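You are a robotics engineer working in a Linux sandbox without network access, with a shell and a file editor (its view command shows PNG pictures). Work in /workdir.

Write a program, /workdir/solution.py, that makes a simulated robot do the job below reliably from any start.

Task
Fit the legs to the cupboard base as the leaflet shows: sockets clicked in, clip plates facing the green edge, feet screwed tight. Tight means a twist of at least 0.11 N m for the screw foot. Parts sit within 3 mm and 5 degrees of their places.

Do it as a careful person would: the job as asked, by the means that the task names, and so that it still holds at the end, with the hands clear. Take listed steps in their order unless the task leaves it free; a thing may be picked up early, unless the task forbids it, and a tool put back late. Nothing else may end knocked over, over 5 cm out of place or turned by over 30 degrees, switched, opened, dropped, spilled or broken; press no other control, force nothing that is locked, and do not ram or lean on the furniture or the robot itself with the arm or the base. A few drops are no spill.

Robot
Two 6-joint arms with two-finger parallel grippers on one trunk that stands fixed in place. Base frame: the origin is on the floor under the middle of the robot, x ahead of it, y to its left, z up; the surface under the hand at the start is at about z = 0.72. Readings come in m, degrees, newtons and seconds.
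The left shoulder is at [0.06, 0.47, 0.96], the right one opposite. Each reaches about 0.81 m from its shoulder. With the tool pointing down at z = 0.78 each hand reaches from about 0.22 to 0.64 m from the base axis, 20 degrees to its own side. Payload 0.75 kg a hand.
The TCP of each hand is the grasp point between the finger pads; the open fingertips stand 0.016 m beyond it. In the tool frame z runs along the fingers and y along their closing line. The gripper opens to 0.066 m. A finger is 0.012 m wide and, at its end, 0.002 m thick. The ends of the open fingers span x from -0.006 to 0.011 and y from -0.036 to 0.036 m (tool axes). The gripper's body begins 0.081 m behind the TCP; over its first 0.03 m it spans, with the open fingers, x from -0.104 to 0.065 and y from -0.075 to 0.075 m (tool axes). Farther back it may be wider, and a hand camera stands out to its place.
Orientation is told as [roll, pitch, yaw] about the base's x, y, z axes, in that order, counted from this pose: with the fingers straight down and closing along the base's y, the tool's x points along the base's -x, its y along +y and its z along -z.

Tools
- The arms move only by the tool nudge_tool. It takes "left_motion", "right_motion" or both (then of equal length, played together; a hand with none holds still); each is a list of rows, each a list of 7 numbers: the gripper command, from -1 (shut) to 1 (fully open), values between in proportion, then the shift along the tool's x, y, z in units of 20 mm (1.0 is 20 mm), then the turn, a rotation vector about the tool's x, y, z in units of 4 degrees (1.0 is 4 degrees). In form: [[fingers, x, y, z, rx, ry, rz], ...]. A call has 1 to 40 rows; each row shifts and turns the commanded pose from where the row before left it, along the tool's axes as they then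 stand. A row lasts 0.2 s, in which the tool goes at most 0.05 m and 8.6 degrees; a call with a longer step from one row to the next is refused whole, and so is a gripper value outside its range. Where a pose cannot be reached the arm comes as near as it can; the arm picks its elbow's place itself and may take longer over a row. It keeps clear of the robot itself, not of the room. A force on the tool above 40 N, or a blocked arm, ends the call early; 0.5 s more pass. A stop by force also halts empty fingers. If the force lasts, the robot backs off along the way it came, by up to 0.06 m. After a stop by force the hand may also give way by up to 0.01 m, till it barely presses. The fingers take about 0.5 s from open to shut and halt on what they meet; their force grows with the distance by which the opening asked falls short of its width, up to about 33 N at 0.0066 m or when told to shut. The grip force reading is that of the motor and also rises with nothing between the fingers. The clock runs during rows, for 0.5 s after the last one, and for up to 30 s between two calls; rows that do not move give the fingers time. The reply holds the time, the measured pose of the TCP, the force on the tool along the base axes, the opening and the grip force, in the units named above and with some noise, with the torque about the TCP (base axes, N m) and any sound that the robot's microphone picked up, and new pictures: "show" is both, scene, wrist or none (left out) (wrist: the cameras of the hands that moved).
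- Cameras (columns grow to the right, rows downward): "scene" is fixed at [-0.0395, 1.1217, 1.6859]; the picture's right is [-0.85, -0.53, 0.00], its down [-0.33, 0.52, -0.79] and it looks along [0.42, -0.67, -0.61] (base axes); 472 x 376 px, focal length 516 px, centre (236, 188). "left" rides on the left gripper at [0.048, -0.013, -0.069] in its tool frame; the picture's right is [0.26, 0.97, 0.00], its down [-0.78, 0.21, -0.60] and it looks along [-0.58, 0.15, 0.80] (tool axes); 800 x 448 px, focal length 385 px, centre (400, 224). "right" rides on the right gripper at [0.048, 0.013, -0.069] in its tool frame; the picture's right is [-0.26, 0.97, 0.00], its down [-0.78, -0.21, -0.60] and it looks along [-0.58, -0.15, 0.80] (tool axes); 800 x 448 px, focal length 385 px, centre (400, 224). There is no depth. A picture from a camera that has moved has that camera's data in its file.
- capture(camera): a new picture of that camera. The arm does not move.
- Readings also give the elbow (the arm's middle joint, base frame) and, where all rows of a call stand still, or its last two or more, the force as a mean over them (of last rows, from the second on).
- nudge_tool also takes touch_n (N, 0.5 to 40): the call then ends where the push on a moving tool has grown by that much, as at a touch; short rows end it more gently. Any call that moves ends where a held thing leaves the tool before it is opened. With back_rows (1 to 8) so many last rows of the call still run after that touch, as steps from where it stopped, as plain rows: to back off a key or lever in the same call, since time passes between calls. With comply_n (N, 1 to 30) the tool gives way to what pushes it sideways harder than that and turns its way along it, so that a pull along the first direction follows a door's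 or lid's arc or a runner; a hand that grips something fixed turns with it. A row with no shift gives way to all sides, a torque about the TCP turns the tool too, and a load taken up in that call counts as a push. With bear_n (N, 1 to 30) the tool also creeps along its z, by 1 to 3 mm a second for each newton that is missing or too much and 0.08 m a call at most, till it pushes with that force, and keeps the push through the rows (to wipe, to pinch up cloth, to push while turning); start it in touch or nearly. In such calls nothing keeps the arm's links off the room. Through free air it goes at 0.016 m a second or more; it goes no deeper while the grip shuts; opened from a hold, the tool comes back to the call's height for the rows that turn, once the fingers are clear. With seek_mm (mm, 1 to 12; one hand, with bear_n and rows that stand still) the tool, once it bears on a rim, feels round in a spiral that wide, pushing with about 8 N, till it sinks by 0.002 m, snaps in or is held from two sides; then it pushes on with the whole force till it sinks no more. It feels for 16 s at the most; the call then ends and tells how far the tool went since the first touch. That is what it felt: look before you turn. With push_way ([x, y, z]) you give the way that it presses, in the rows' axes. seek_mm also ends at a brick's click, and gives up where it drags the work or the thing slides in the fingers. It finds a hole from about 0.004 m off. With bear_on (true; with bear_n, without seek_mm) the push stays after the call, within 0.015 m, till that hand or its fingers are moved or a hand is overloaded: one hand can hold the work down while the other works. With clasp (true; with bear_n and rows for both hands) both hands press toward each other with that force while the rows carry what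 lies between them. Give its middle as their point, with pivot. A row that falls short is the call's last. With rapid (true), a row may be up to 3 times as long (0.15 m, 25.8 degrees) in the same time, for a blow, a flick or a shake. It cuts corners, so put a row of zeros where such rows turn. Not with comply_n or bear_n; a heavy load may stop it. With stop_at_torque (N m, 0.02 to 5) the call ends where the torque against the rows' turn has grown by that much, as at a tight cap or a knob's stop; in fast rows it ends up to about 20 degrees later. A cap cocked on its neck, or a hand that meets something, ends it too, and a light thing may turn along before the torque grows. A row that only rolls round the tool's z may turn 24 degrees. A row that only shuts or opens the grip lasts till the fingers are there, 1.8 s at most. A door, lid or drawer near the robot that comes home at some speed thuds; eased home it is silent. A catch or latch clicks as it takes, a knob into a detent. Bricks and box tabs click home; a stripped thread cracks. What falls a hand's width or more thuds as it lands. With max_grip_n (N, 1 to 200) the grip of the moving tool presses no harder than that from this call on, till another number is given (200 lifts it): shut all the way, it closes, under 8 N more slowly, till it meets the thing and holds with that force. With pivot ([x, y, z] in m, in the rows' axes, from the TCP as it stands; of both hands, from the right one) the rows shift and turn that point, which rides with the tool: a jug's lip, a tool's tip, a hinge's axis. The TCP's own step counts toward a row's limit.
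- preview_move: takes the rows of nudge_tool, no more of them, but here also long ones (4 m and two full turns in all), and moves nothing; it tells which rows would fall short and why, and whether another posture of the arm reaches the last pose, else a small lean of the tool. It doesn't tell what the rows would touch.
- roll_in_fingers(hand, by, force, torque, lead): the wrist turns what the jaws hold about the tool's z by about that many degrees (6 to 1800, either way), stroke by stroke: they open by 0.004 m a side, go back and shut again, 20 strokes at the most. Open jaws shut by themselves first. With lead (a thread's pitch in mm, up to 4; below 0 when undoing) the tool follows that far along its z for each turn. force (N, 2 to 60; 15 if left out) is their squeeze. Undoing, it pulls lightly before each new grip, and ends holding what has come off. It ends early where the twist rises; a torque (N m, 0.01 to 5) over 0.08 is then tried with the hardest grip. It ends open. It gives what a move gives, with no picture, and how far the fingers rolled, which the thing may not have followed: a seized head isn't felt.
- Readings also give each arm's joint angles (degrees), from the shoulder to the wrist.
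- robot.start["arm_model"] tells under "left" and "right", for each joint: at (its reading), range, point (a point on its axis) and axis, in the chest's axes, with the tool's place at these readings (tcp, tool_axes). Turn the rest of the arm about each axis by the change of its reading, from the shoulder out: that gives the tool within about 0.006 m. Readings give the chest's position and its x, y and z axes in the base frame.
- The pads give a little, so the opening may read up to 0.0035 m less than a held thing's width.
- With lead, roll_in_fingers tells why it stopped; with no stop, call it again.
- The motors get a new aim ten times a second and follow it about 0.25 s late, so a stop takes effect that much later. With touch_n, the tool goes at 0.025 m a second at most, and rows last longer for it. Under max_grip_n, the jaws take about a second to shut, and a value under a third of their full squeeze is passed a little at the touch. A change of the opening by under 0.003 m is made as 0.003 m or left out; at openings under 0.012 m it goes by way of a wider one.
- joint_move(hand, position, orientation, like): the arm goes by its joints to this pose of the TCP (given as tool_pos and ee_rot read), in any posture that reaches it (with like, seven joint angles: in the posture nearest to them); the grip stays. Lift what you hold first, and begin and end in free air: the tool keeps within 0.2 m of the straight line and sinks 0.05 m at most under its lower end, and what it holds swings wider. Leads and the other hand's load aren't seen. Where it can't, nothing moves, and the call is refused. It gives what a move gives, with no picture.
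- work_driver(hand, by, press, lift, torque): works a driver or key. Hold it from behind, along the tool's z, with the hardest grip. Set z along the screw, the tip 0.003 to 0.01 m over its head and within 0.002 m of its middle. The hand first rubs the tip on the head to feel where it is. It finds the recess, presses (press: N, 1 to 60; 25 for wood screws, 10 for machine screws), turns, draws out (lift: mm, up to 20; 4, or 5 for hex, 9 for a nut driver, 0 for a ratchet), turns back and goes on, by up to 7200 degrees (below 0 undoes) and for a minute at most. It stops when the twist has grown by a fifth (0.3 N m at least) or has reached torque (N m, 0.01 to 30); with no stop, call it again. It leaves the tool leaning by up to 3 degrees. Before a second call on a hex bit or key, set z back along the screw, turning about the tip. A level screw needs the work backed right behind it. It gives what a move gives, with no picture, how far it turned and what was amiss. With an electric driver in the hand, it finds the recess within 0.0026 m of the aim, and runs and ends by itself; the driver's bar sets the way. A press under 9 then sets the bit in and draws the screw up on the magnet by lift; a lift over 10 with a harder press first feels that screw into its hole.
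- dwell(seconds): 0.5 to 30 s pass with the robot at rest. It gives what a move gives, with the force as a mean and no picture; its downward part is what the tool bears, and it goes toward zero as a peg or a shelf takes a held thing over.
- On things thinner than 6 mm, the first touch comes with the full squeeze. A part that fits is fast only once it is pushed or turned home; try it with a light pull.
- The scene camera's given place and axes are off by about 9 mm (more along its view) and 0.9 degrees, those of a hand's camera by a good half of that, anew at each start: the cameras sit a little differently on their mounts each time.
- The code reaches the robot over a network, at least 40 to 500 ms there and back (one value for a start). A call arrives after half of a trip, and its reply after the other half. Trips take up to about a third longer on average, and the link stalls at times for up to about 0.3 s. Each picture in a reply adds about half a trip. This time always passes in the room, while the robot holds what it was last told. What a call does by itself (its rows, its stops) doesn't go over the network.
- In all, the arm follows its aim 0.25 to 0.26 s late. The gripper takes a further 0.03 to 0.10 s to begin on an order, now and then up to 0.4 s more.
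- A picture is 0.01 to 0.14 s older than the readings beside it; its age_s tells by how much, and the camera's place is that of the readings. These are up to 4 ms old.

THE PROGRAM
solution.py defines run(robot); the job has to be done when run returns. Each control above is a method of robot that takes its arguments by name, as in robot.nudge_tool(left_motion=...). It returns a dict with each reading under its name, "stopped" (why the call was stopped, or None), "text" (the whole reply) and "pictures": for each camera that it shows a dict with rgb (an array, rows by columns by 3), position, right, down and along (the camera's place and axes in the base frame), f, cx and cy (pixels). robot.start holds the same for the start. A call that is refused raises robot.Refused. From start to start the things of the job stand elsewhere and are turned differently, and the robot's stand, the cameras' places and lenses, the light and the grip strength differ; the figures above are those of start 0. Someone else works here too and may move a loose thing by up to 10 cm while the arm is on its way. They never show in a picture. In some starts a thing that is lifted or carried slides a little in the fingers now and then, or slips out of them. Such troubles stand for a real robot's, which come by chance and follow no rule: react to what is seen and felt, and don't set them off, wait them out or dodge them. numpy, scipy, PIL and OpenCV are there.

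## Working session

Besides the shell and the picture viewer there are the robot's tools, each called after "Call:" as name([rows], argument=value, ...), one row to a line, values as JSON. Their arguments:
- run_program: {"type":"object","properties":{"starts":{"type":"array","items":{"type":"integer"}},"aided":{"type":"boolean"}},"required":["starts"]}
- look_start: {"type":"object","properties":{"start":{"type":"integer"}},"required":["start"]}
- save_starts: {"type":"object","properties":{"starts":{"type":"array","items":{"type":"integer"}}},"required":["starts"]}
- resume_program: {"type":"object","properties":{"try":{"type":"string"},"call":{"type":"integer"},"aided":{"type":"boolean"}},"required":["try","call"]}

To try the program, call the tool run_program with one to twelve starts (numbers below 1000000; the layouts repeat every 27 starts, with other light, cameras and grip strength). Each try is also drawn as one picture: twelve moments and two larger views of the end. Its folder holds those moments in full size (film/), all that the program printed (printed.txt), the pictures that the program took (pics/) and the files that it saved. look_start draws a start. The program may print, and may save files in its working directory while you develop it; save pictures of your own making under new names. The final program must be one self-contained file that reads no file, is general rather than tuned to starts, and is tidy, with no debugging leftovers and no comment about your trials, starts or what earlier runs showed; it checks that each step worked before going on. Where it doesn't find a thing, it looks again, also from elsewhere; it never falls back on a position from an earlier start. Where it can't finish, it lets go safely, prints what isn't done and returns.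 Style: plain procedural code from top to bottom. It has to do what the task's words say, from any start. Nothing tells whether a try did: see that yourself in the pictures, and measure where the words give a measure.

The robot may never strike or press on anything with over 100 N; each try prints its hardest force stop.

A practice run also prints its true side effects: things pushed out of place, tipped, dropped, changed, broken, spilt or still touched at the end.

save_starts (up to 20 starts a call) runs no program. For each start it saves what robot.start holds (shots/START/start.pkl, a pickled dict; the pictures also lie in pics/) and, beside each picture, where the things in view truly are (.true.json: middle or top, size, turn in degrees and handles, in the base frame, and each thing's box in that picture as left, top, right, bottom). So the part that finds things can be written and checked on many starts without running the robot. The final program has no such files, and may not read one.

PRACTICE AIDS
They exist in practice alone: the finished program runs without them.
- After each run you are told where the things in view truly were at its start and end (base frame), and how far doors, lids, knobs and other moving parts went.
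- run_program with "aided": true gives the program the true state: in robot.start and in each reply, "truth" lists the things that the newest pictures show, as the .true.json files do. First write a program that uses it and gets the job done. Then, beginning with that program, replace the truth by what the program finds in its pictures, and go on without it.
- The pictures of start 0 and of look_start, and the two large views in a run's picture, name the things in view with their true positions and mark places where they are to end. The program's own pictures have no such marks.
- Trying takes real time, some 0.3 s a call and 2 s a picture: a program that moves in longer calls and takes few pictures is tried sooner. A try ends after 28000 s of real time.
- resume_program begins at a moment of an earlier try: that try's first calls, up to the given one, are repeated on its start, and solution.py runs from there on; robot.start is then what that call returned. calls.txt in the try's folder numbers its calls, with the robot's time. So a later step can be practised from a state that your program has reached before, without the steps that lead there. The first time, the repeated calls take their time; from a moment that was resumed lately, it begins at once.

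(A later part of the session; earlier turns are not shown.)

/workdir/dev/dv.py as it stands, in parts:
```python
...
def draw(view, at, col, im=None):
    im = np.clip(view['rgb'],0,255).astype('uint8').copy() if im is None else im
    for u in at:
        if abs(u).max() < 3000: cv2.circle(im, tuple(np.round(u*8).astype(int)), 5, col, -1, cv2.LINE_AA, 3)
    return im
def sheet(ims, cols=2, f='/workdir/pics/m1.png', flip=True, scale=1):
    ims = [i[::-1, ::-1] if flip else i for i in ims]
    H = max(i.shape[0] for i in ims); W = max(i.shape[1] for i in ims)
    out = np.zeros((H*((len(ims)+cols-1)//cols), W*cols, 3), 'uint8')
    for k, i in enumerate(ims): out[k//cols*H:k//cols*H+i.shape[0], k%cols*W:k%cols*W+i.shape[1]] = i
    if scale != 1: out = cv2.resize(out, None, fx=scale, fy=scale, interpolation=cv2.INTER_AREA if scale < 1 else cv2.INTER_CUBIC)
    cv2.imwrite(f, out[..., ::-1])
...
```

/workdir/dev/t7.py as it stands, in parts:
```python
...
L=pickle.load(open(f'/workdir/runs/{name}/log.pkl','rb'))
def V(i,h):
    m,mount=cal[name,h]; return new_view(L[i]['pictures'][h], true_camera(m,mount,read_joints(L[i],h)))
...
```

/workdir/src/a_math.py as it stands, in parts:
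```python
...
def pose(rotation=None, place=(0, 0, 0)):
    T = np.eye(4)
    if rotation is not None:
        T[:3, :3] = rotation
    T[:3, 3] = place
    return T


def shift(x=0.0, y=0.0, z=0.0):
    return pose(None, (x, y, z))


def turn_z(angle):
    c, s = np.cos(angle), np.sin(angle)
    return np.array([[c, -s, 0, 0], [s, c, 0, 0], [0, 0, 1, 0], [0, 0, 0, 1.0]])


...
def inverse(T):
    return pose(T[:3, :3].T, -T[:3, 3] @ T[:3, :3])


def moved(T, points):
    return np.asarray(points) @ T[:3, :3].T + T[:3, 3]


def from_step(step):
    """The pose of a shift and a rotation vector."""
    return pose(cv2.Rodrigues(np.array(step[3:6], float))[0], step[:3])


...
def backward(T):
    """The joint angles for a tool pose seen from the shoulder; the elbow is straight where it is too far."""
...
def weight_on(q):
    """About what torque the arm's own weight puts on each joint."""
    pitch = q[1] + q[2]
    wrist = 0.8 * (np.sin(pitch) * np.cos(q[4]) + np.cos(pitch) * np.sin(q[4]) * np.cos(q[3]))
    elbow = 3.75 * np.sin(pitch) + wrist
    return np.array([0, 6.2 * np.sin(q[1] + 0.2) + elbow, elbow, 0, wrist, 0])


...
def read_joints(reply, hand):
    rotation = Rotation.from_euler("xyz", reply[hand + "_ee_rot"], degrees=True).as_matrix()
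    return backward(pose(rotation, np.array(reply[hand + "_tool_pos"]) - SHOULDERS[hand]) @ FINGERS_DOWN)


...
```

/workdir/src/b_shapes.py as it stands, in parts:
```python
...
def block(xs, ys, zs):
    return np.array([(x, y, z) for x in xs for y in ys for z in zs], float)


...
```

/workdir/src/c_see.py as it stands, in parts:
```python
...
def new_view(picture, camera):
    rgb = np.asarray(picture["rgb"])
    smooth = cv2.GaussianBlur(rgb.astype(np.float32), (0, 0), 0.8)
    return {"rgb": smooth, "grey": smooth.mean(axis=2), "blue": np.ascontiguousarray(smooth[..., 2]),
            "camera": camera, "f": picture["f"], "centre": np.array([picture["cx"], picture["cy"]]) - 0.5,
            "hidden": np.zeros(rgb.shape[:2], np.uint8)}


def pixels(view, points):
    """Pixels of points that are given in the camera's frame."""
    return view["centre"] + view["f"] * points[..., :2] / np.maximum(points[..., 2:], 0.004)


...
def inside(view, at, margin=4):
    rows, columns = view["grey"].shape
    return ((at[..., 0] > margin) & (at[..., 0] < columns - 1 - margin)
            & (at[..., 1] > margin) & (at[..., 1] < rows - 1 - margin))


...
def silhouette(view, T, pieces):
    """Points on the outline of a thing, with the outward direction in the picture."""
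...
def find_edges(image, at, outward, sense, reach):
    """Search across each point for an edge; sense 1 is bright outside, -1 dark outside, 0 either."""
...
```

View /workdir/pics/m1.png

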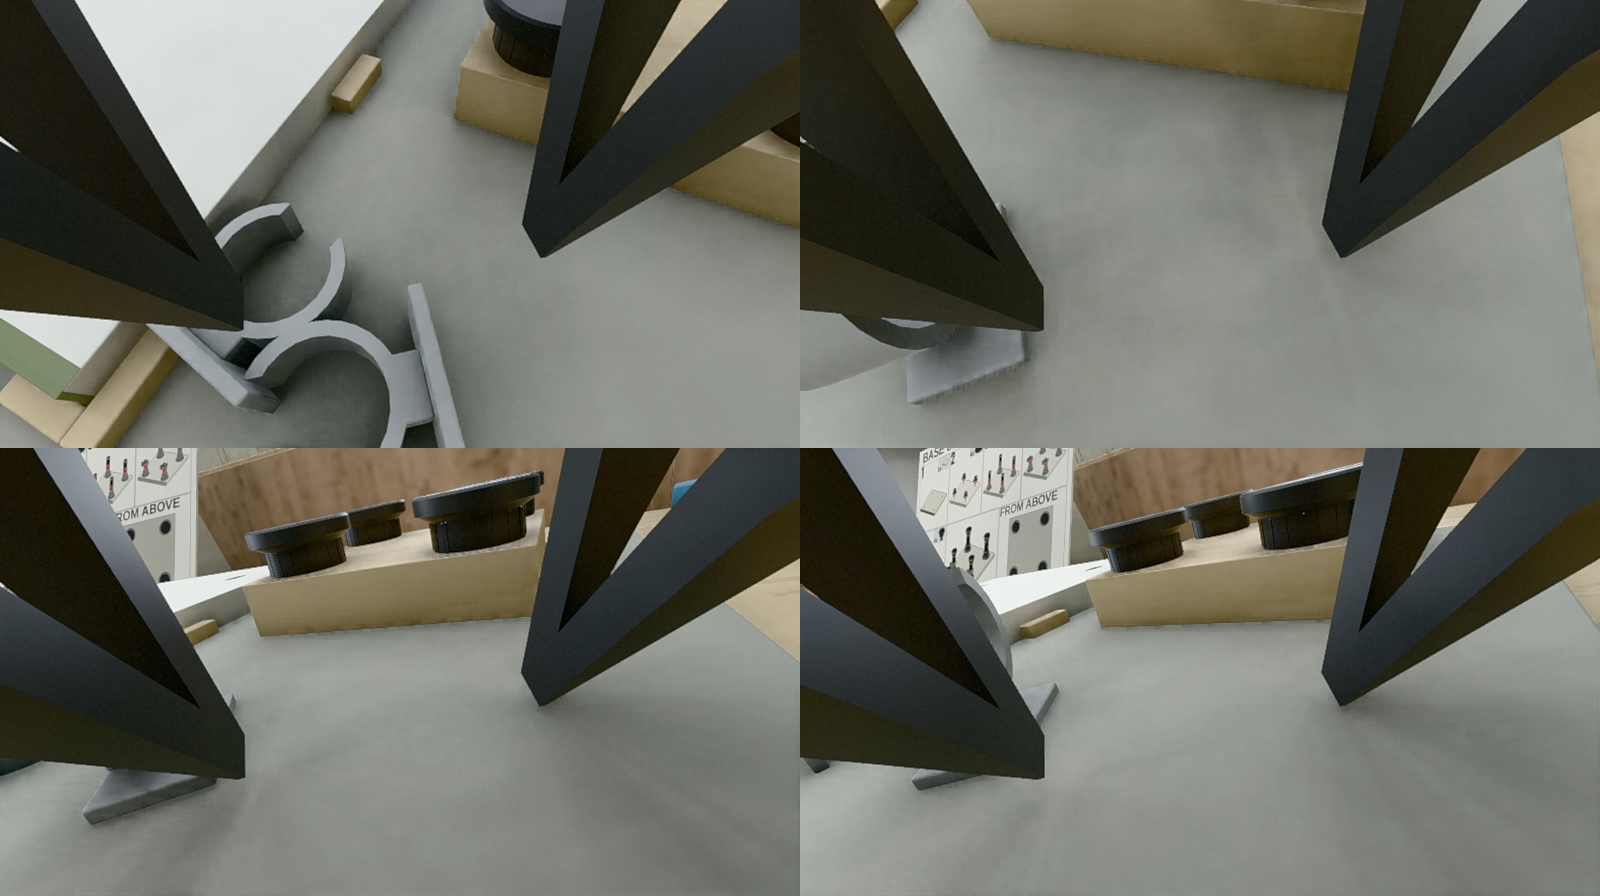

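```bash
cd /workdir/dev; cat > t8.py <<'E'
from t7 import *
def clip_lines(ri=.0165,ro=.020,h=.014,z0=0,gap=40,px=(.0265,.0305),neck=.006):
    a=np.radians(np.linspace(-180+gap,180-gap,50)); out=[]
    for r,z,c in ((ri,z0+h,R),(ro,z0+h,R),(ro,z0,B),(ri,z0,B)): out.append((np.c_[r*np.cos(a),r*np.sin(a),a*0+z],c))
    P=block(px,(-.022,.022),(0,.026))
    for i in range(8):
        for j in range(i):
            if (P[i]!=P[j]).sum()==1: out.append((np.linspace(P[i],P[j],12),G))
    for s in (-1,1): out.append((np.linspace([.019,s*neck,z0+h],[px[0],s*neck,z0+h],5),R))
    return out
def crop2(i,h,T,lines,half=110,s=3.6,g=0.7):
    v=V(i,h); c=pixels(v,moved(inverse(v['camera'])@T,[[0.005,0,0.01]]))[0]; off=np.round(c-half)
    M=np.array([[s,0,(-off[0]+.5)*s-.5],[0,s,(-off[1]+.5)*s-.5]])
    im=cv2.warpAffine((255*(np.asarray(L[i]['pictures'][h]['rgb'])/255.)**g).astype('uint8'),M,(int(2*half*s),int(2*half*s)),flags=cv2.INTER_CUBIC)
    for P,col in lines:
        for u in pixels(v,moved(inverse(v['camera'])@T,P)): cv2.circle(im,tuple(np.round(((u+.5-off)*s-.5)*8).astype(int)),8,col,-1,cv2.LINE_AA,3)
    return im
def CT(c,yaw,d=.0065): return shift(c[0]-.54,c[1]-yb,.738)@turn_z(np.radians(yaw-90))@shift(-d)
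ln=clip_lines()
sheet([crop2(23,'right',CT([.457,-.174],-105),ln,66,6),crop2(23,'right',CT([.47,-.263],17),ln,66,6),crop2(29,'right',CT([.446,-.149],-100),ln,132,3),crop2(29,'right',CT([.43,-.186],38),ln,132,3)])
E
python t8.py
```

```text
(no output)
```

View /workdir/pics/m1.png

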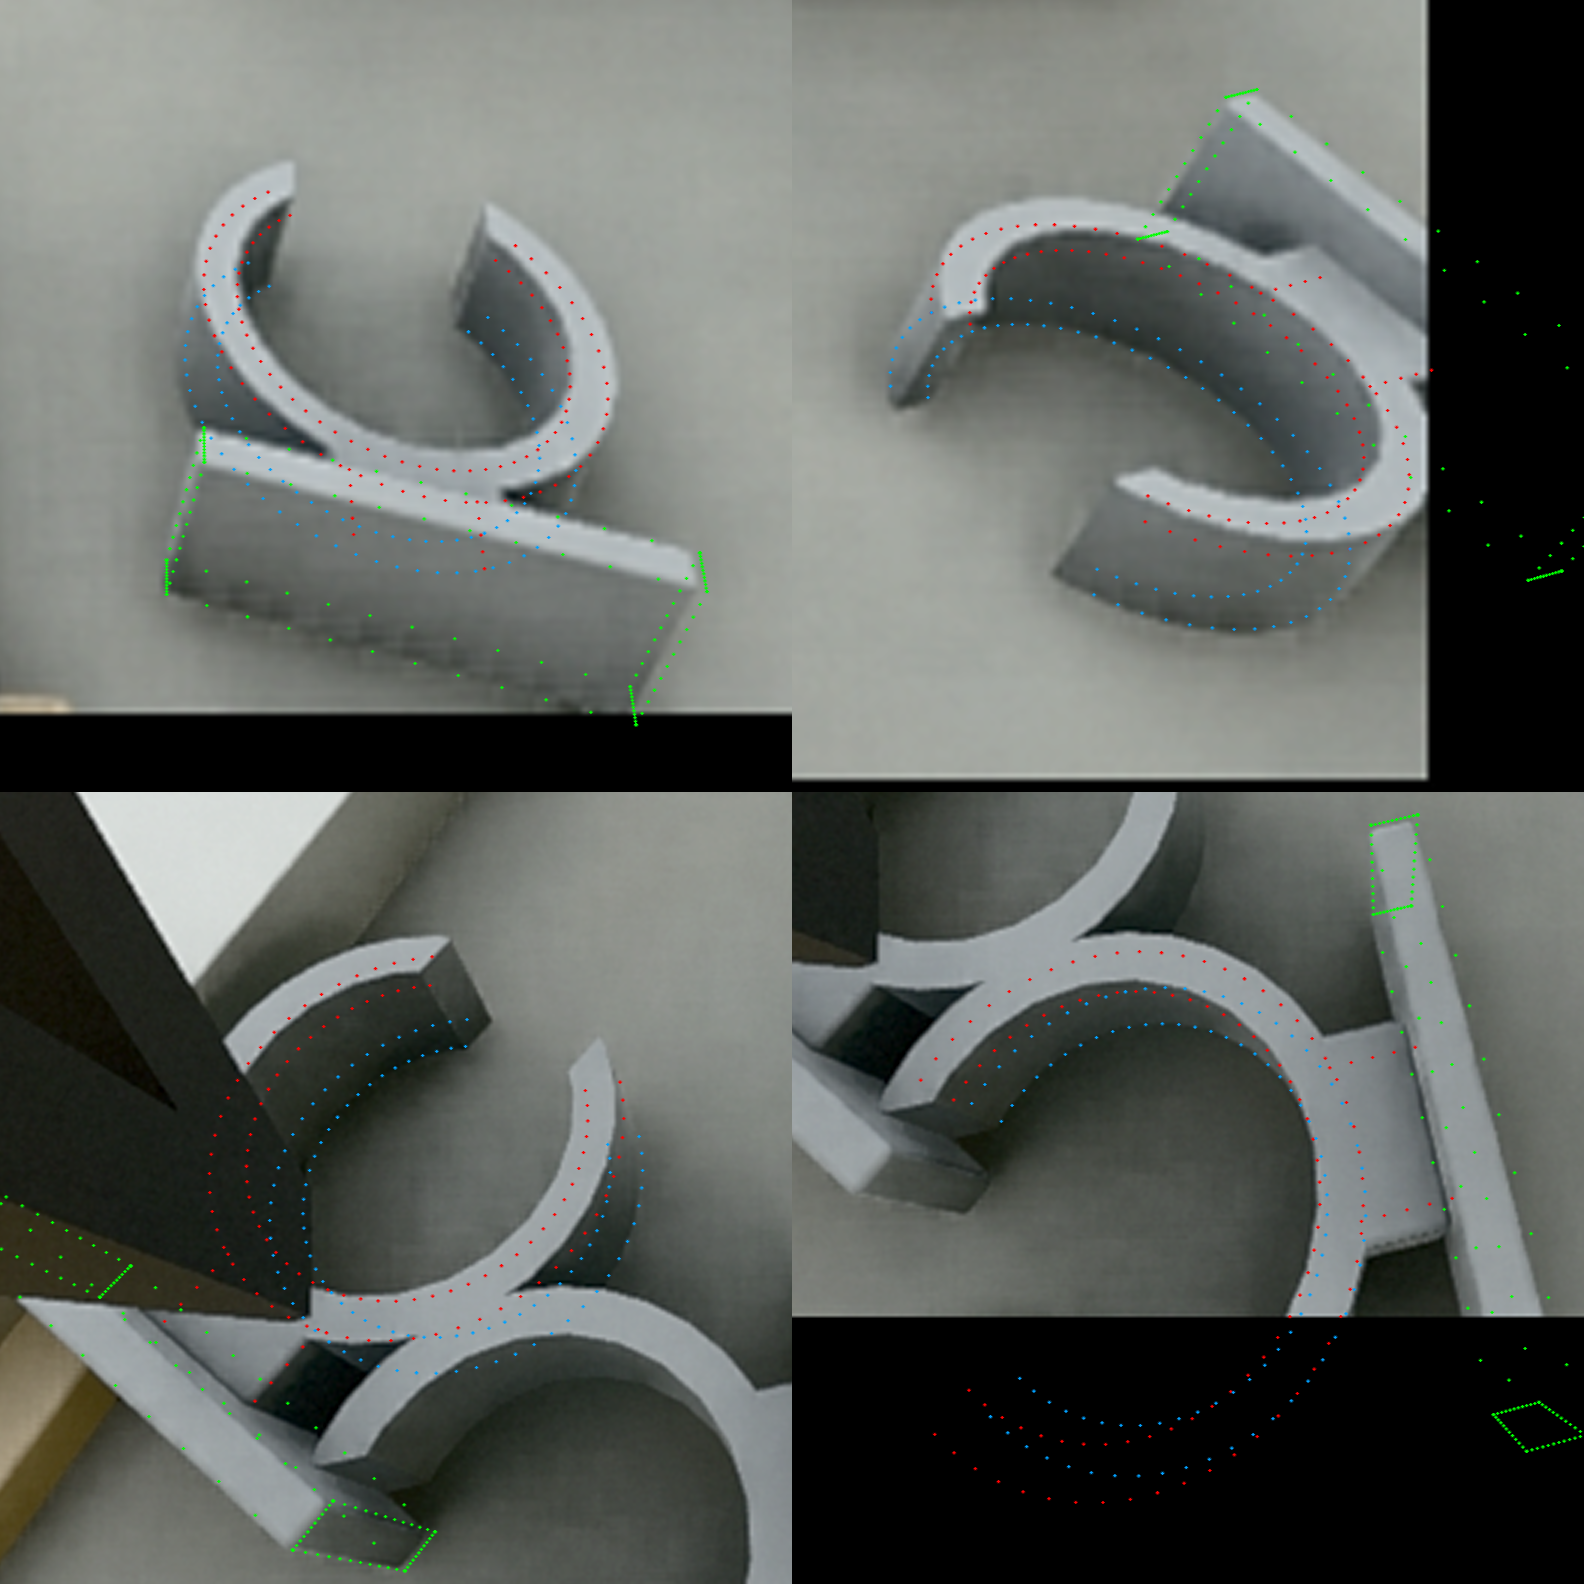

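```bash
cd /workdir/dev; cat > t9.py <<'E'
from dv import *
for name in ('006_start7','006_start0','006_start5','007_start3','005_start1'):
    L=pickle.load(open(f'/workdir/runs/{name}/log.pkl','rb'))
    for h in HANDS:
        rows=[];prev=None
        for l in L:
            if h+'_ee_rot' not in l: continue
            q=read_joints(l,h); c=backward(pose(l['cmd'][h][1],l['cmd'][h][0]-SHOULDERS[h]))
            if prev is not None and not l['stopped'] and 'out of reach' not in l['text']: rows.append((q-prev,q-c,weight_on(q)))
            prev=q
        M,D,W=(np.array(x) for x in zip(*rows)); s=f'{name} {h:5s}'
        for j in range(6):
            k=np.abs(M[:,j])>2*DEG; sg=np.sign(M[k,j]); w=W[k,j]
            A=np.c_[-sg,sg*0+1] if j in (0,3,5) else (np.c_[-sg,-sg*np.abs(w),sg*0+1,w] )
            x,*_=np.linalg.lstsq(A,D[k,j]/DEG,rcond=None); s+=f' |{j} '+' '.join('%.2f'%v for v in x)+' (%.2f)'%np.std(A@x-D[k,j]/DEG)
        print(s)
E
python t9.py; grep -n "" /workdir/runs/007_start7/say.txt | sed -n '2,30p' | cut -c1-170
```

```text
006_start7 left  |0 0.14 -0.02 (0.13) |1 1.12 -0.01 -1.00 0.24 (0.26) |2 -13.09 3.46 -16.29 4.24 (0.30) |3 0.18 0.47 (0.24) |4 0.06 0.63 0.38 -0.59 (0.36) |5 0.38 -0.10 (0.28)
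006_start7 right |0 0.03 -0.17 (0.26) |1 3.32 -0.24 -3.24 0.40 (0.13) |2 12.90 -3.30 7.52 -1.87 (0.31) |3 -0.09 0.36 (0.21) |4 -0.06 1.54 -0.16 0.49 (0.29) |5 -0.00 -0.17 (0.35)
006_start0 left  |0 0.19 -0.10 (0.14) |1 0.60 0.11 -0.92 0.25 (0.19) |2 3.42 -0.76 0.81 -0.16 (0.24) |3 0.17 0.55 (0.23) |4 0.23 -0.30 0.11 0.97 (0.24) |5 0.20 -0.30 (0.28)
006_start0 right |0 0.06 -0.06 (0.19) |1 1.94 -0.08 -1.57 0.27 (0.23) |2 4.55 -1.04 8.77 -2.30 (0.74) |3 -0.01 0.37 (0.18) |4 0.71 -2.91 -0.65 3.96 (0.47) |5 0.03 -0.25 (0.28)
006_start5 left  |0 0.11 -0.05 (0.07) |1 3.52 -0.27 -3.26 0.47 (0.37) |2 4.86 -1.10 19.83 -5.26 (0.70) |3 0.03 0.08 (0.19) |4 0.17 -0.08 0.11 0.53 (0.44) |5 0.24 0.03 (0.26)
006_start5 right |0 0.09 -0.07 (0.20) |1 0.37 0.09 -0.19 0.09 (0.24) |2 -0.40 0.21 -3.98 1.10 (0.37) |3 0.10 0.45 (0.23) |4 0.17 0.62 -0.11 0.06 (0.26) |5 0.26 -0.33 (0.26)
007_start3 left  |0 0.07 0.03 (0.07) |1 1.45 -0.02 -0.88 0.21 (0.38) |2 2.46 -0.70 -4.12 1.11 (0.70) |3 0.01 -0.13 (0.11) |4 -0.98 10.91 1.42 -11.26 (0.01) |5 0.17 0.10 (0.30)
007_start3 right |0 -0.07 -0.25 (0.28) |1 1.76 -0.06 -1.90 0.26 (0.17) |2 -5.71 1.58 -6.09 1.68 (0.20) |3 -0.25 0.48 (0.09) |4 -0.07 1.77 -0.04 -0.38 (0.16) |5 -0.17 -0.29 (0.42)
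005_start1 left  |0 -0.15 2.94 (2.85) |1 4.26 -0.92 10.46 -1.69 (2.74) |2 20.21 -7.23 6.65 0.33 (6.00) |3 -4.30 -9.57 (12.08) |4 0.32 -10.06 -12.83 23.44 (9.24) |5 -1.63 10.02 (11.97)
005_start1 right |0 -0.67 -1.30 (1.40) |1 -45.68 5.27 48.87 -6.11 (2.00) |2 59.08 -16.53 43.92 -9.99 (6.68) |3 -3.16 3.72 (4.74) |4 3.68 -18.37 -15.29 64.07 (9.07) |5 -2.06 -5.01 (7.33)
2:2 None left [0.444 0.1   0.91 ] e [0.7 3.2 1.7] dq [ 0.23 -0.23  0.08  0.2   0.45 -0.04]  F [-6.8, 7.0, -0.9] w 0.066 t 7.1 real 1.8 []
3:3 arr left [0.444 0.1   0.87 ] e [2.7 0.8 4.9] dq [ 0.19 -0.21 -0.58  0.21  0.49  0.  ]  F [2.3, -1.7, 3.1] w 0.066 t 8.5 real 1.3 []
4:4 arr left [0.444 0.1   0.87 ] e [2.5 0.9 4.5] dq [ 0.18 -0.15 -0.61  0.21  0.56 -0.01]  F [0.6, -1.2, 3.1] w 0.066 t 9.6 real 0.7 []
5:5 arr left [0.444 0.1   0.87 ] e [2.3 1.  4.2] dq [ 0.17 -0.19 -0.49  0.21  0.47  0.09]  F [-0.4, 0.1, 1.5] w 0.066 t 10.6 real 0.7 []
6:6 arr left [0.444 0.1   0.87 ] e [2.2 1.1 3.9] dq [ 0.17 -0.12 -0.55  0.21  0.57  0.09]  F [0.4, -0.6, 2.2] w 0.066 t 11.7 real 0.7 []
7:7 arr left [0.444 0.1   0.87 ] e [2.3 0.8 3.5] dq [ 0.16 -0.03 -0.63  0.21  0.56  0.07]  F [-0.6, 0.6, 2.1] w 0.066 t 12.7 real 0.6 []
8:8 rad left [0.443 0.101 0.87 ] e [2. 1. 2.] dq [ 0.15  0.13 -0.64  0.21  0.61  0.07]  F [1.9, -1.6, 1.9] w 0.066 t 13.6 real 0.6 []
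9:9 rad left [0.443 0.101 0.87 ] e [ 2.   1.1 -0.1] dq [ 0.16  0.4  -0.72  0.21  0.62  0.08]  F [2.1, -2.3, 2.0] w 0.066 t 14.4 real 0.5 []
10:10 rad left [0.442 0.102 0.87 ] e [ 2.6  0.6 -0.5] dq [ 0.16  0.67 -1.13  0.21  0.86  0.08]  F [2.8, -2.7, 0.7] w 0.066 t 15.3 real 0.5 []
11:11 rad left [0.441 0.103 0.87 ] e [ 1.5  1.6 -4.2] dq [ 0.16  0.88 -0.77  0.21  0.7   0.07]  F [3.8, -4.0, 1.6] w 0.066 t 16.2 real 0.5 []
12:12 rad left [0.44  0.103 0.87 ] e [ 1.4  1.4 -5.3] dq [ 0.14  1.04 -0.85  0.21  0.71  0.05]  F [4.3, -4.3, 1.1] w 0.066 t 17.0 real 0.5 []
13:13 rad left [0.441 0.103 0.87 ] e [ 0.5  2.6 -5.9] dq [ 0.16  0.82 -0.34  0.21  0.51  0.07]  F [-0.9, 1.8, -1.4] w 0.066 t 17.9 real 0.5 []
14:14 rad left [0.442 0.102 0.87 ] e [ 0.2  2.7 -5.2] dq [0.15 0.56 0.01 0.21 0.23 0.06]  F [-5.1, 4.2, -1.7] w 0.066 t 18.8 real 0.6 []
15:15 rad left [0.443 0.101 0.87 ] e [ 0.5  2.3 -3.1] dq [ 0.14  0.39 -0.1   0.21  0.31  0.06]  F [-4.7, 4.9, -1.9] w 0.066 t 19.6 real 0.5 []
16:16 rad left [0.443 0.101 0.87 ] e [1.5 1.4 0.2] dq [ 0.15  0.18 -0.36  0.21  0.39  0.06]  F [-6.1, 6.2, -1.8] w 0.066 t 20.5 real 0.5 []
17:17 rad left [0.444 0.1   0.87 ] e [1.  1.9 0.5] dq [ 0.15 -0.01 -0.09  0.21  0.29  0.06]  F [-6.9, 6.1, 0.1] w 0.066 t 21.4 real 0.5 []
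18:18 rad left [0.445 0.099 0.87 ] e [1.3 1.8 1.7] dq [ 0.16 -0.18 -0.01  0.21  0.19  0.07]  F [-7.9, 7.6, -0.9] w 0.066 t 22.2 real 0.5 []
19:19 rad left [0.445 0.099 0.87 ] e [0.7 2.  2.4] dq [ 0.13 -0.27  0.02  0.21  0.35  0.04]  F [-5.9, 6.7, 0.5] w 0.066 t 23.0 real 0.5 []
20:20 rad left [0.446 0.098 0.87 ] e [0.7 2.1 2.3] dq [ 0.14 -0.35  0.19  0.21  0.16  0.05]  F [-7.3, 6.8, -0.6] w 0.066 t 23.9 real 0.7 []
21:21 rad left [0.447 0.097 0.87 ] e [0.8 2.2 2.7] dq [ 0.15 -0.37  0.16  0.21  0.22  0.07]  F [-6.7, 7.2, -1.3] w 0.066 t 24.8 real 0.6 []
22:22 rad left [0.448 0.097 0.87 ] e [1.  2.  2.7] dq [ 0.15 -0.23 -0.11  0.21  0.44  0.07]  F [-7.0, 6.8, 0.0] w 0.066 t 25.7 real 0.6 []
23:23 rad left [0.447 0.097 0.87 ] e [1.7 1.2 2.7] dq [ 0.14  0.03 -0.58  0.21  0.65  0.06]  F [-3.0, 1.7, 0.8] w 0.066 t 26.5 real 0.6 []
24:24 rad left [0.446 0.098 0.87 ] e [2.3 0.5 2.2] dq [ 0.14  0.28 -0.94  0.21  0.76  0.05]  F [2.5, -1.9, 1.5] w 0.066 t 27.4 real 0.6 []
25:25 rad left [0.445 0.099 0.87 ] e [ 1.6  1.1 -0.8] dq [ 0.12  0.46 -0.69  0.21  0.63  0.04]  F [3.8, -3.1, 1.7] w 0.066 t 28.2 real 0.5 []
26:26 rad left [0.445 0.099 0.87 ] e [ 1.9  1.  -2. ] dq [ 0.14  0.76 -1.01  0.21  0.85  0.06]  F [3.7, -4.0, 1.4] w 0.066 t 29.1 real 0.6 []
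27:27 rad left [0.444 0.1   0.87 ] e [ 1.4  1.  -4.1] dq [ 0.11  0.97 -0.97  0.21  0.8   0.02]  F [3.9, -4.0, 1.8] w 0.066 t 29.9 real 0.5 []
28:28 tan left [0.443 0.099 0.87 ] e [ 1.9  2.1 -4.6] dq [ 0.23  0.98 -0.9   0.21  0.81  0.14]  F [4.4, -3.7, 0.8] w 0.066 t 30.8 real 0.6 []
29:29 tan left [0.443 0.099 0.87 ] e [ 1.5  2.9 -5.8] dq [ 0.26  0.94 -0.57  0.21  0.64  0.28]  F [4.8, -5.1, 0.9] w 0.066 t 31.6 real 0.5 []
30:30 tan left [0.442 0.098 0.87 ] e [ 1.3  2.8 -5.9] dq [ 0.23  0.94 -0.55  0.21  0.62  0.35]  F [-0.7, 1.9, -0.6] w 0.066 t 32.5 real 0.5 []
```

```bash
cd /workdir/dev; cat > t10.py <<'E'
from dv import *
L=pickle.load(open('/workdir/runs/006_start7/log.pkl','rb'))
idx=[(i,list(l['pictures'])[0]) for i,l in enumerate(L) if str(l['tag']).startswith('g') and l['pictures']]
print([(i,h,L[i][h+'_grip_width']) for i,h in idx])
L=pickle.load(open('/workdir/runs/007_start3/log.pkl','rb'))
print([(i,L[i]['left_grip_width']) for i in range(5,11)])
sheet([(255*(np.asarray(L[i]['pictures']['left']['rgb'])/255.)**0.5).astype('uint8') for i in range(5,11)],flip=False)
E
python t10.py
```

```text
[(16, 'left', 0.066), (17, 'left', 0.0499), (18, 'left', 0.0329), (19, 'left', 0.017), (20, 'left', 0.0), (47, 'right', 0.066), (48, 'right', 0.0499), (49, 'right', 0.0329), (50, 'right', 0.017), (51, 'right', 0.0)]
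[(5, 0.0659), (6, 0.0559), (7, 0.0451), (8, 0.0329), (9, 0.02), (10, 0.0)]
```

View /workdir/pics/m1.png

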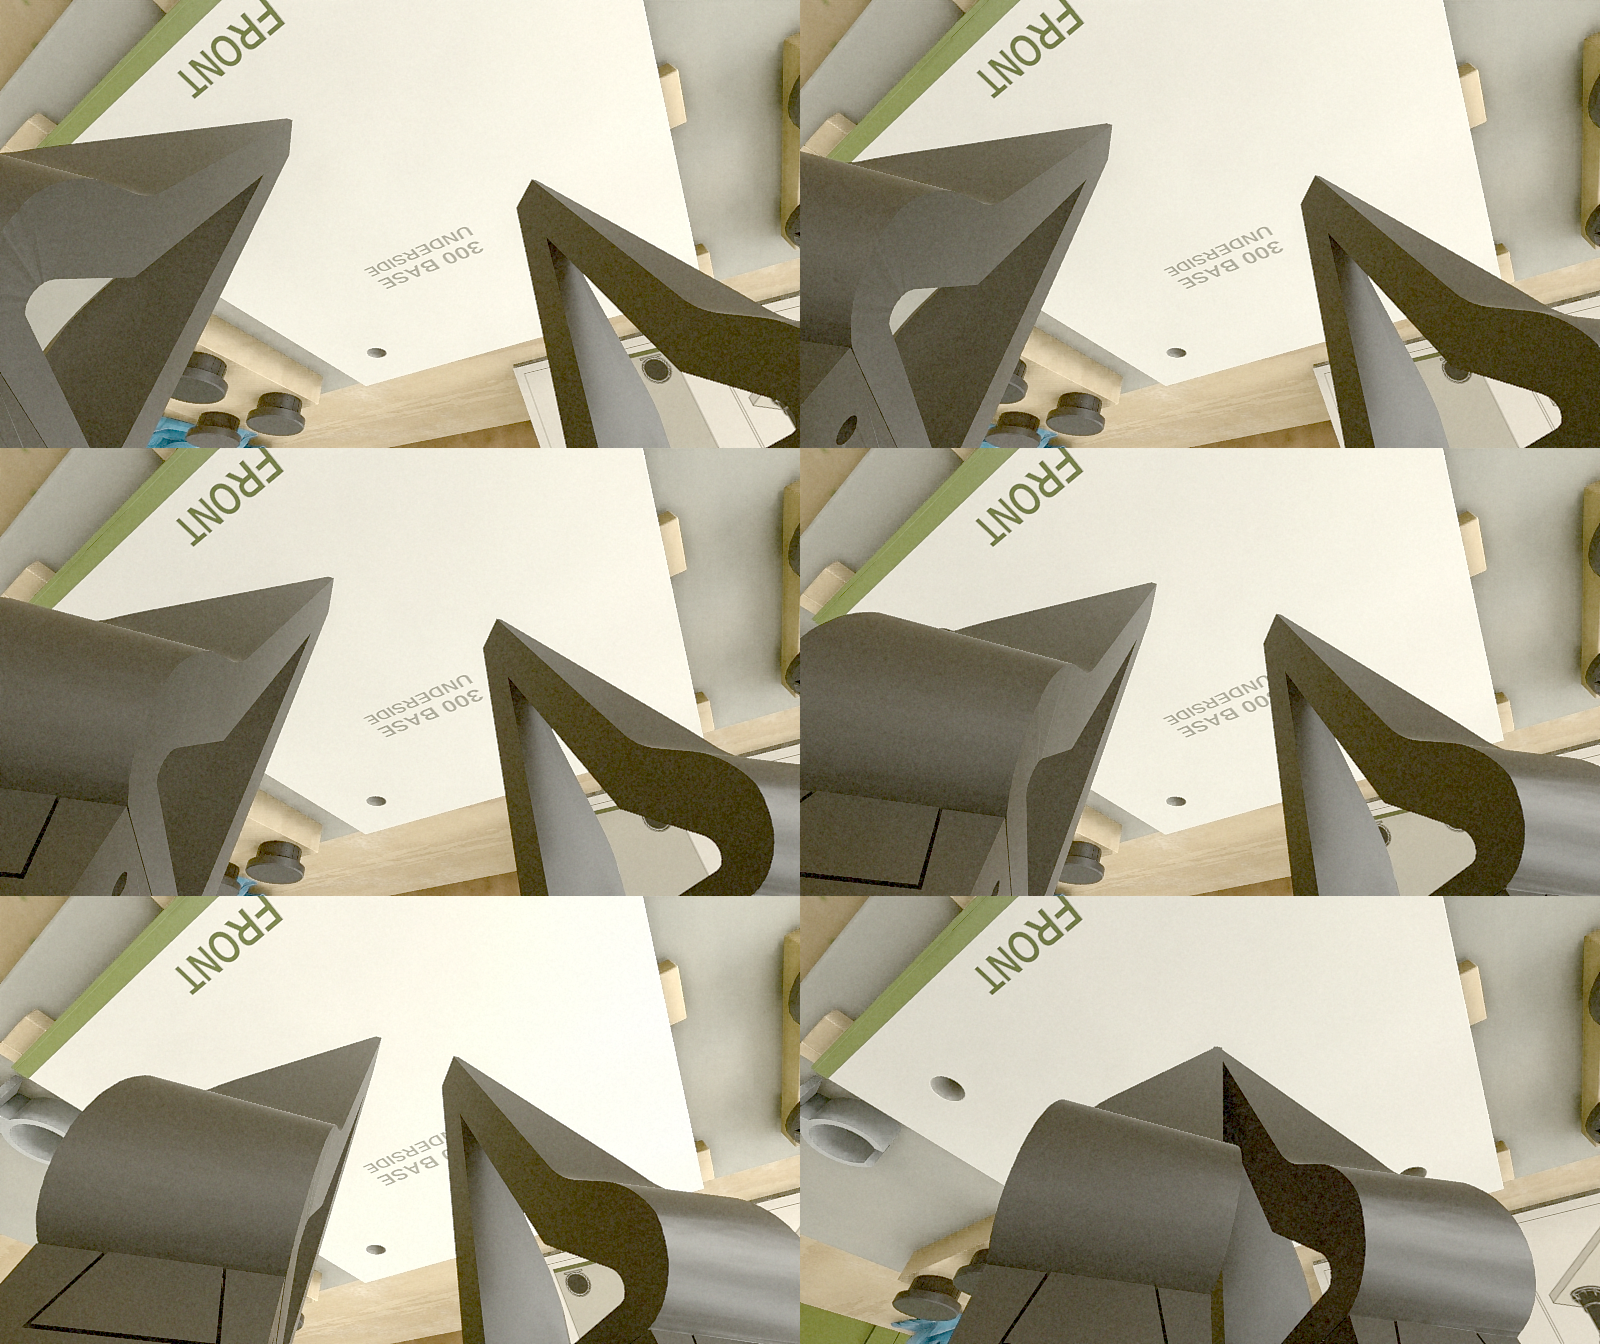

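```bash
cd /workdir/dev; cat > t11.py <<'E'
from dv import *
cal=pickle.load(open('cal.pkl','rb'))
data=[]
for name,sel in (('007_start3',[(i,'left') for i in range(5,10)]+[(i,'right') for i in range(17,22)]),('006_start7',[(i,'left') for i in (16,17,18,19)]+[(i,'right') for i in (47,48,49,50)])):
    L=pickle.load(open(f'/workdir/runs/{name}/log.pkl','rb'))
    for i,h in sel:
        m,mount=cal[name,h]; data.append((name,h,new_view(L[i]['pictures'][h],mount@from_step(m[9:15])),L[i][h+'_grip_width']))
keys=sorted({d[:2] for d in data})
def blade(p,w,s):
    x0,x1,t,x0b,x1b,tb,zt,y0=p[:8]
    P=np.vstack([block((x0,x1),(0,t),(zt,)),block((x0b,x1b),(0,tb),(-.03,))]); P[:,1]=s*(P[:,1]+w/2+y0); return P
p=np.array([-.006,.011,.002,-.012,.018,.02,.016,0]); dm={k:np.zeros(6) for k in keys}
def edges_of(P): return [(a,b) for a in range(8) for b in range(a)]
for reach in (25,18,12,8,5,3,2,2):
    obs=[]
    for name,h,v,w in data:
        C=v['camera']@from_step(dm[name,h])
        for s in (-1,1):
            P=blade(p,w,s); at=pixels(v,moved(inverse(C),P)); hull=cv2.convexHull(at.astype('float32'),clockwise=True,returnPoints=False)[:,0]
            for a,b in zip(hull,np.roll(hull,-1)):
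                if a>=4 and b>=4: continue
                f=np.linspace(.08,.92,12 if max(a,b)>=4 else 4); X=P[a]+f[:,None]*(P[b]-P[a]); k=X[:,2]>-.018; f=f[k]; X=X[k]
                u=pixels(v,moved(inverse(C),X)); d=at[b]-at[a]; d/=np.linalg.norm(d); n=np.tile([-d[1],d[0]],(len(u),1))
                off,st=find_edges(v['grey'],u,n,np.ones(len(u)),reach); k=(st>12)&inside(v,u)
                obs.append((name,h,v,w,s,a,b,f[k],(u+off[:,None]*n)[k],n[k]))
    def res(x):
        out=[]
        for name,h,v,w,s,a,b,f,u,n in obs:
            k=keys.index((name,h)); C=v['camera']@from_step(x[8+6*k:14+6*k]); P=blade(x,w,s)
            out.append(((pixels(v,moved(inverse(C),P[a]+f[:,None]*(P[b]-P[a])))-u)*n).sum(1))
        return np.concatenate(out+[x[8:]/np.tile([.0003]*3+[.002]*3,len(keys)),[(x[6]-.016)/.0002,x[7]/.0003]])
    s=least_squares(res,np.r_[p,np.concatenate([dm[k] for k in keys])],loss='cauchy',f_scale=max(.5,reach/5),x_scale=.001,max_nfev=12); p=s.x[:8]
    for i,k in enumerate(keys): dm[k]=s.x[8+6*i:14+6*i]
    print(reach,(p*1e3).round(2),np.median(np.abs(s.fun)).round(2))
for k in keys: print(k,(dm[k]*[1e3,1e3,1e3,57.3,57.3,57.3]).round(2))
ims=[]
for name,h,v,w in [data[i] for i in (0,3,5,8,10,16)]:
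    v['camera']=v['camera']@from_step(dm[name,h]); v['rgb']=255*(v['rgb']/255)**.5
    pts,o=silhouette(v,np.eye(4),[blade(p,w,-1),blade(p,w,1)]); ims.append(draw(v,pixels(v,moved(inverse(v['camera']),pts)),(255,0,0)))
sheet(ims,flip=False)
E
time python t11.py
```

```text
25 [ -4.     6.98   0.92 -11.63  18.81  18.27  19.62   1.24] 0.57
18 [ -3.97   6.48   1.06 -10.86  18.74  18.01  20.38   1.  ] 0.38
12 [ -3.82   6.61   1.11 -10.27  19.02  17.73  20.26   0.89] 0.39
8 [-3.7   6.76  1.14 -9.88 19.1  17.79 20.11  0.81] 0.37
5 [ -3.7    6.69   1.18 -10.25  18.88  18.12  20.05   0.79] 0.31
3 [ -3.5    6.81   1.19 -10.54  18.73  18.54  19.83   0.73] 0.26
2 [ -3.34   6.86   1.24 -11.29  18.24  19.64  19.53   0.67] 0.21
2 [ -2.94   7.16   1.32 -11.2   17.86  20.65  18.88   0.48] 0.2
('006_start7', 'left') [ 0.41  0.3   0.66 -0.05 -0.46 -0.56]
('006_start7', 'right') [-0.35 -0.93  1.57 -0.03  0.27  0.39]
('007_start3', 'left') [-0.23  1.59 -0.02  0.03 -0.5  -0.26]
('007_start3', 'right') [-0.29 -0.03 -0.81  0.04  0.55 -0.03]
real	0m11.844s
user	0m19.263s
sys	0m0.196s
```

View /workdir/pics/m1.png

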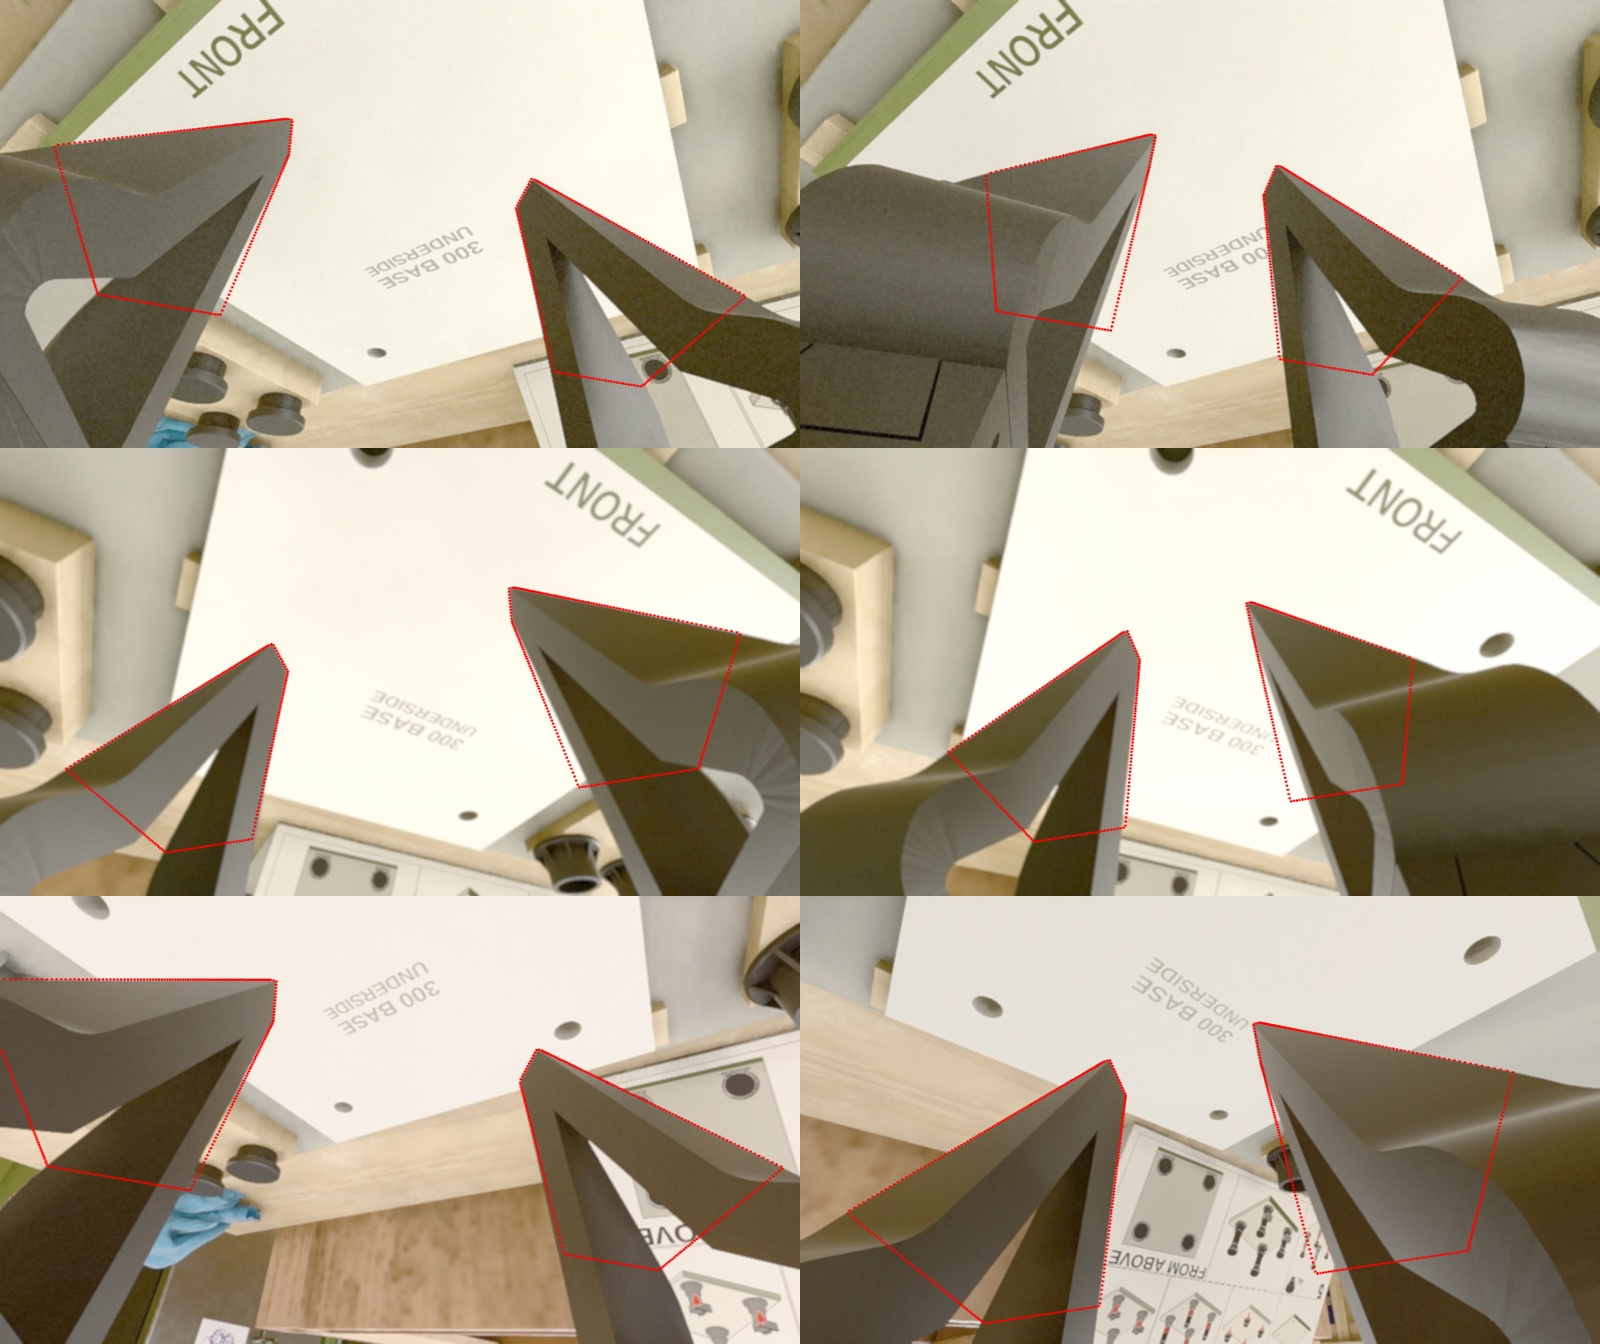

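```bash
cd /workdir/dev; python - <<'E'
s=open('t11.py').read()
s=s.replace("x0,x1,t,x0b,x1b,tb,zt,y0=p[:8]","x0,x1,t,x0b,x1b,tb,zt,y0,yb=p[:9]").replace("(0,tb),(-.03,)","(yb,tb),(-.03,)").replace("[-.006,.011,.002,-.012,.018,.02,.016,0]","[-.003,.007,.0013,-.012,.018,.02,.018,0,.003]")
s=s.replace("x[8+6*k:14+6*k]","x[9+6*k:15+6*k]").replace("x[8:]/","x[9:]/").replace("p=s.x[:8]","p=s.x[:9]").replace("s.x[8+6*i:14+6*i]","s.x[9+6*i:15+6*i]").replace("(x[6]-.016)/.0002","(x[6]-.016)/.002").replace("max_nfev=12","max_nfev=25")
open('t11.py','w').write(s)
E
time python t11.py
```

```text
25 [ -1.58   8.23   2.05 -16.7   18.25  21.3   17.11   0.03   3.98] 0.33
18 [ -1.63   8.29   1.64 -18.46  17.82  22.21  17.25   0.01   4.63] 0.2
12 [ -1.67   8.28   1.57 -18.43  17.74  22.26  17.22   0.02   4.59] 0.17
8 [ -1.62   8.34   1.56 -18.3   17.8   22.25  17.19   0.02   4.57] 0.17
5 [ -1.49   8.48   1.56 -18.11  17.93  22.26  17.18   0.02   4.56] 0.17
3 [ -1.42   8.54   1.56 -18.    18.01  22.3   17.22   0.02   4.55] 0.16
2 [ -1.42   8.56   1.57 -17.9   18.02  22.3   17.2    0.01   4.53] 0.15
2 [ -1.41   8.56   1.56 -17.94  18.    22.35  17.19   0.01   4.54] 0.15
('006_start7', 'left') [-0.18  0.03  0.01  0.07  0.02 -0.4 ]
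('006_start7', 'right') [-0.18 -1.31  0.72 -0.03 -0.    0.28]
('007_start3', 'left') [-1.01  1.12 -0.66  0.01  0.02 -0.18]
('007_start3', 'right') [-0.   -0.82 -1.24 -0.17  0.25 -0.12]
real	0m9.829s
user	0m15.157s
sys	0m0.136s
```

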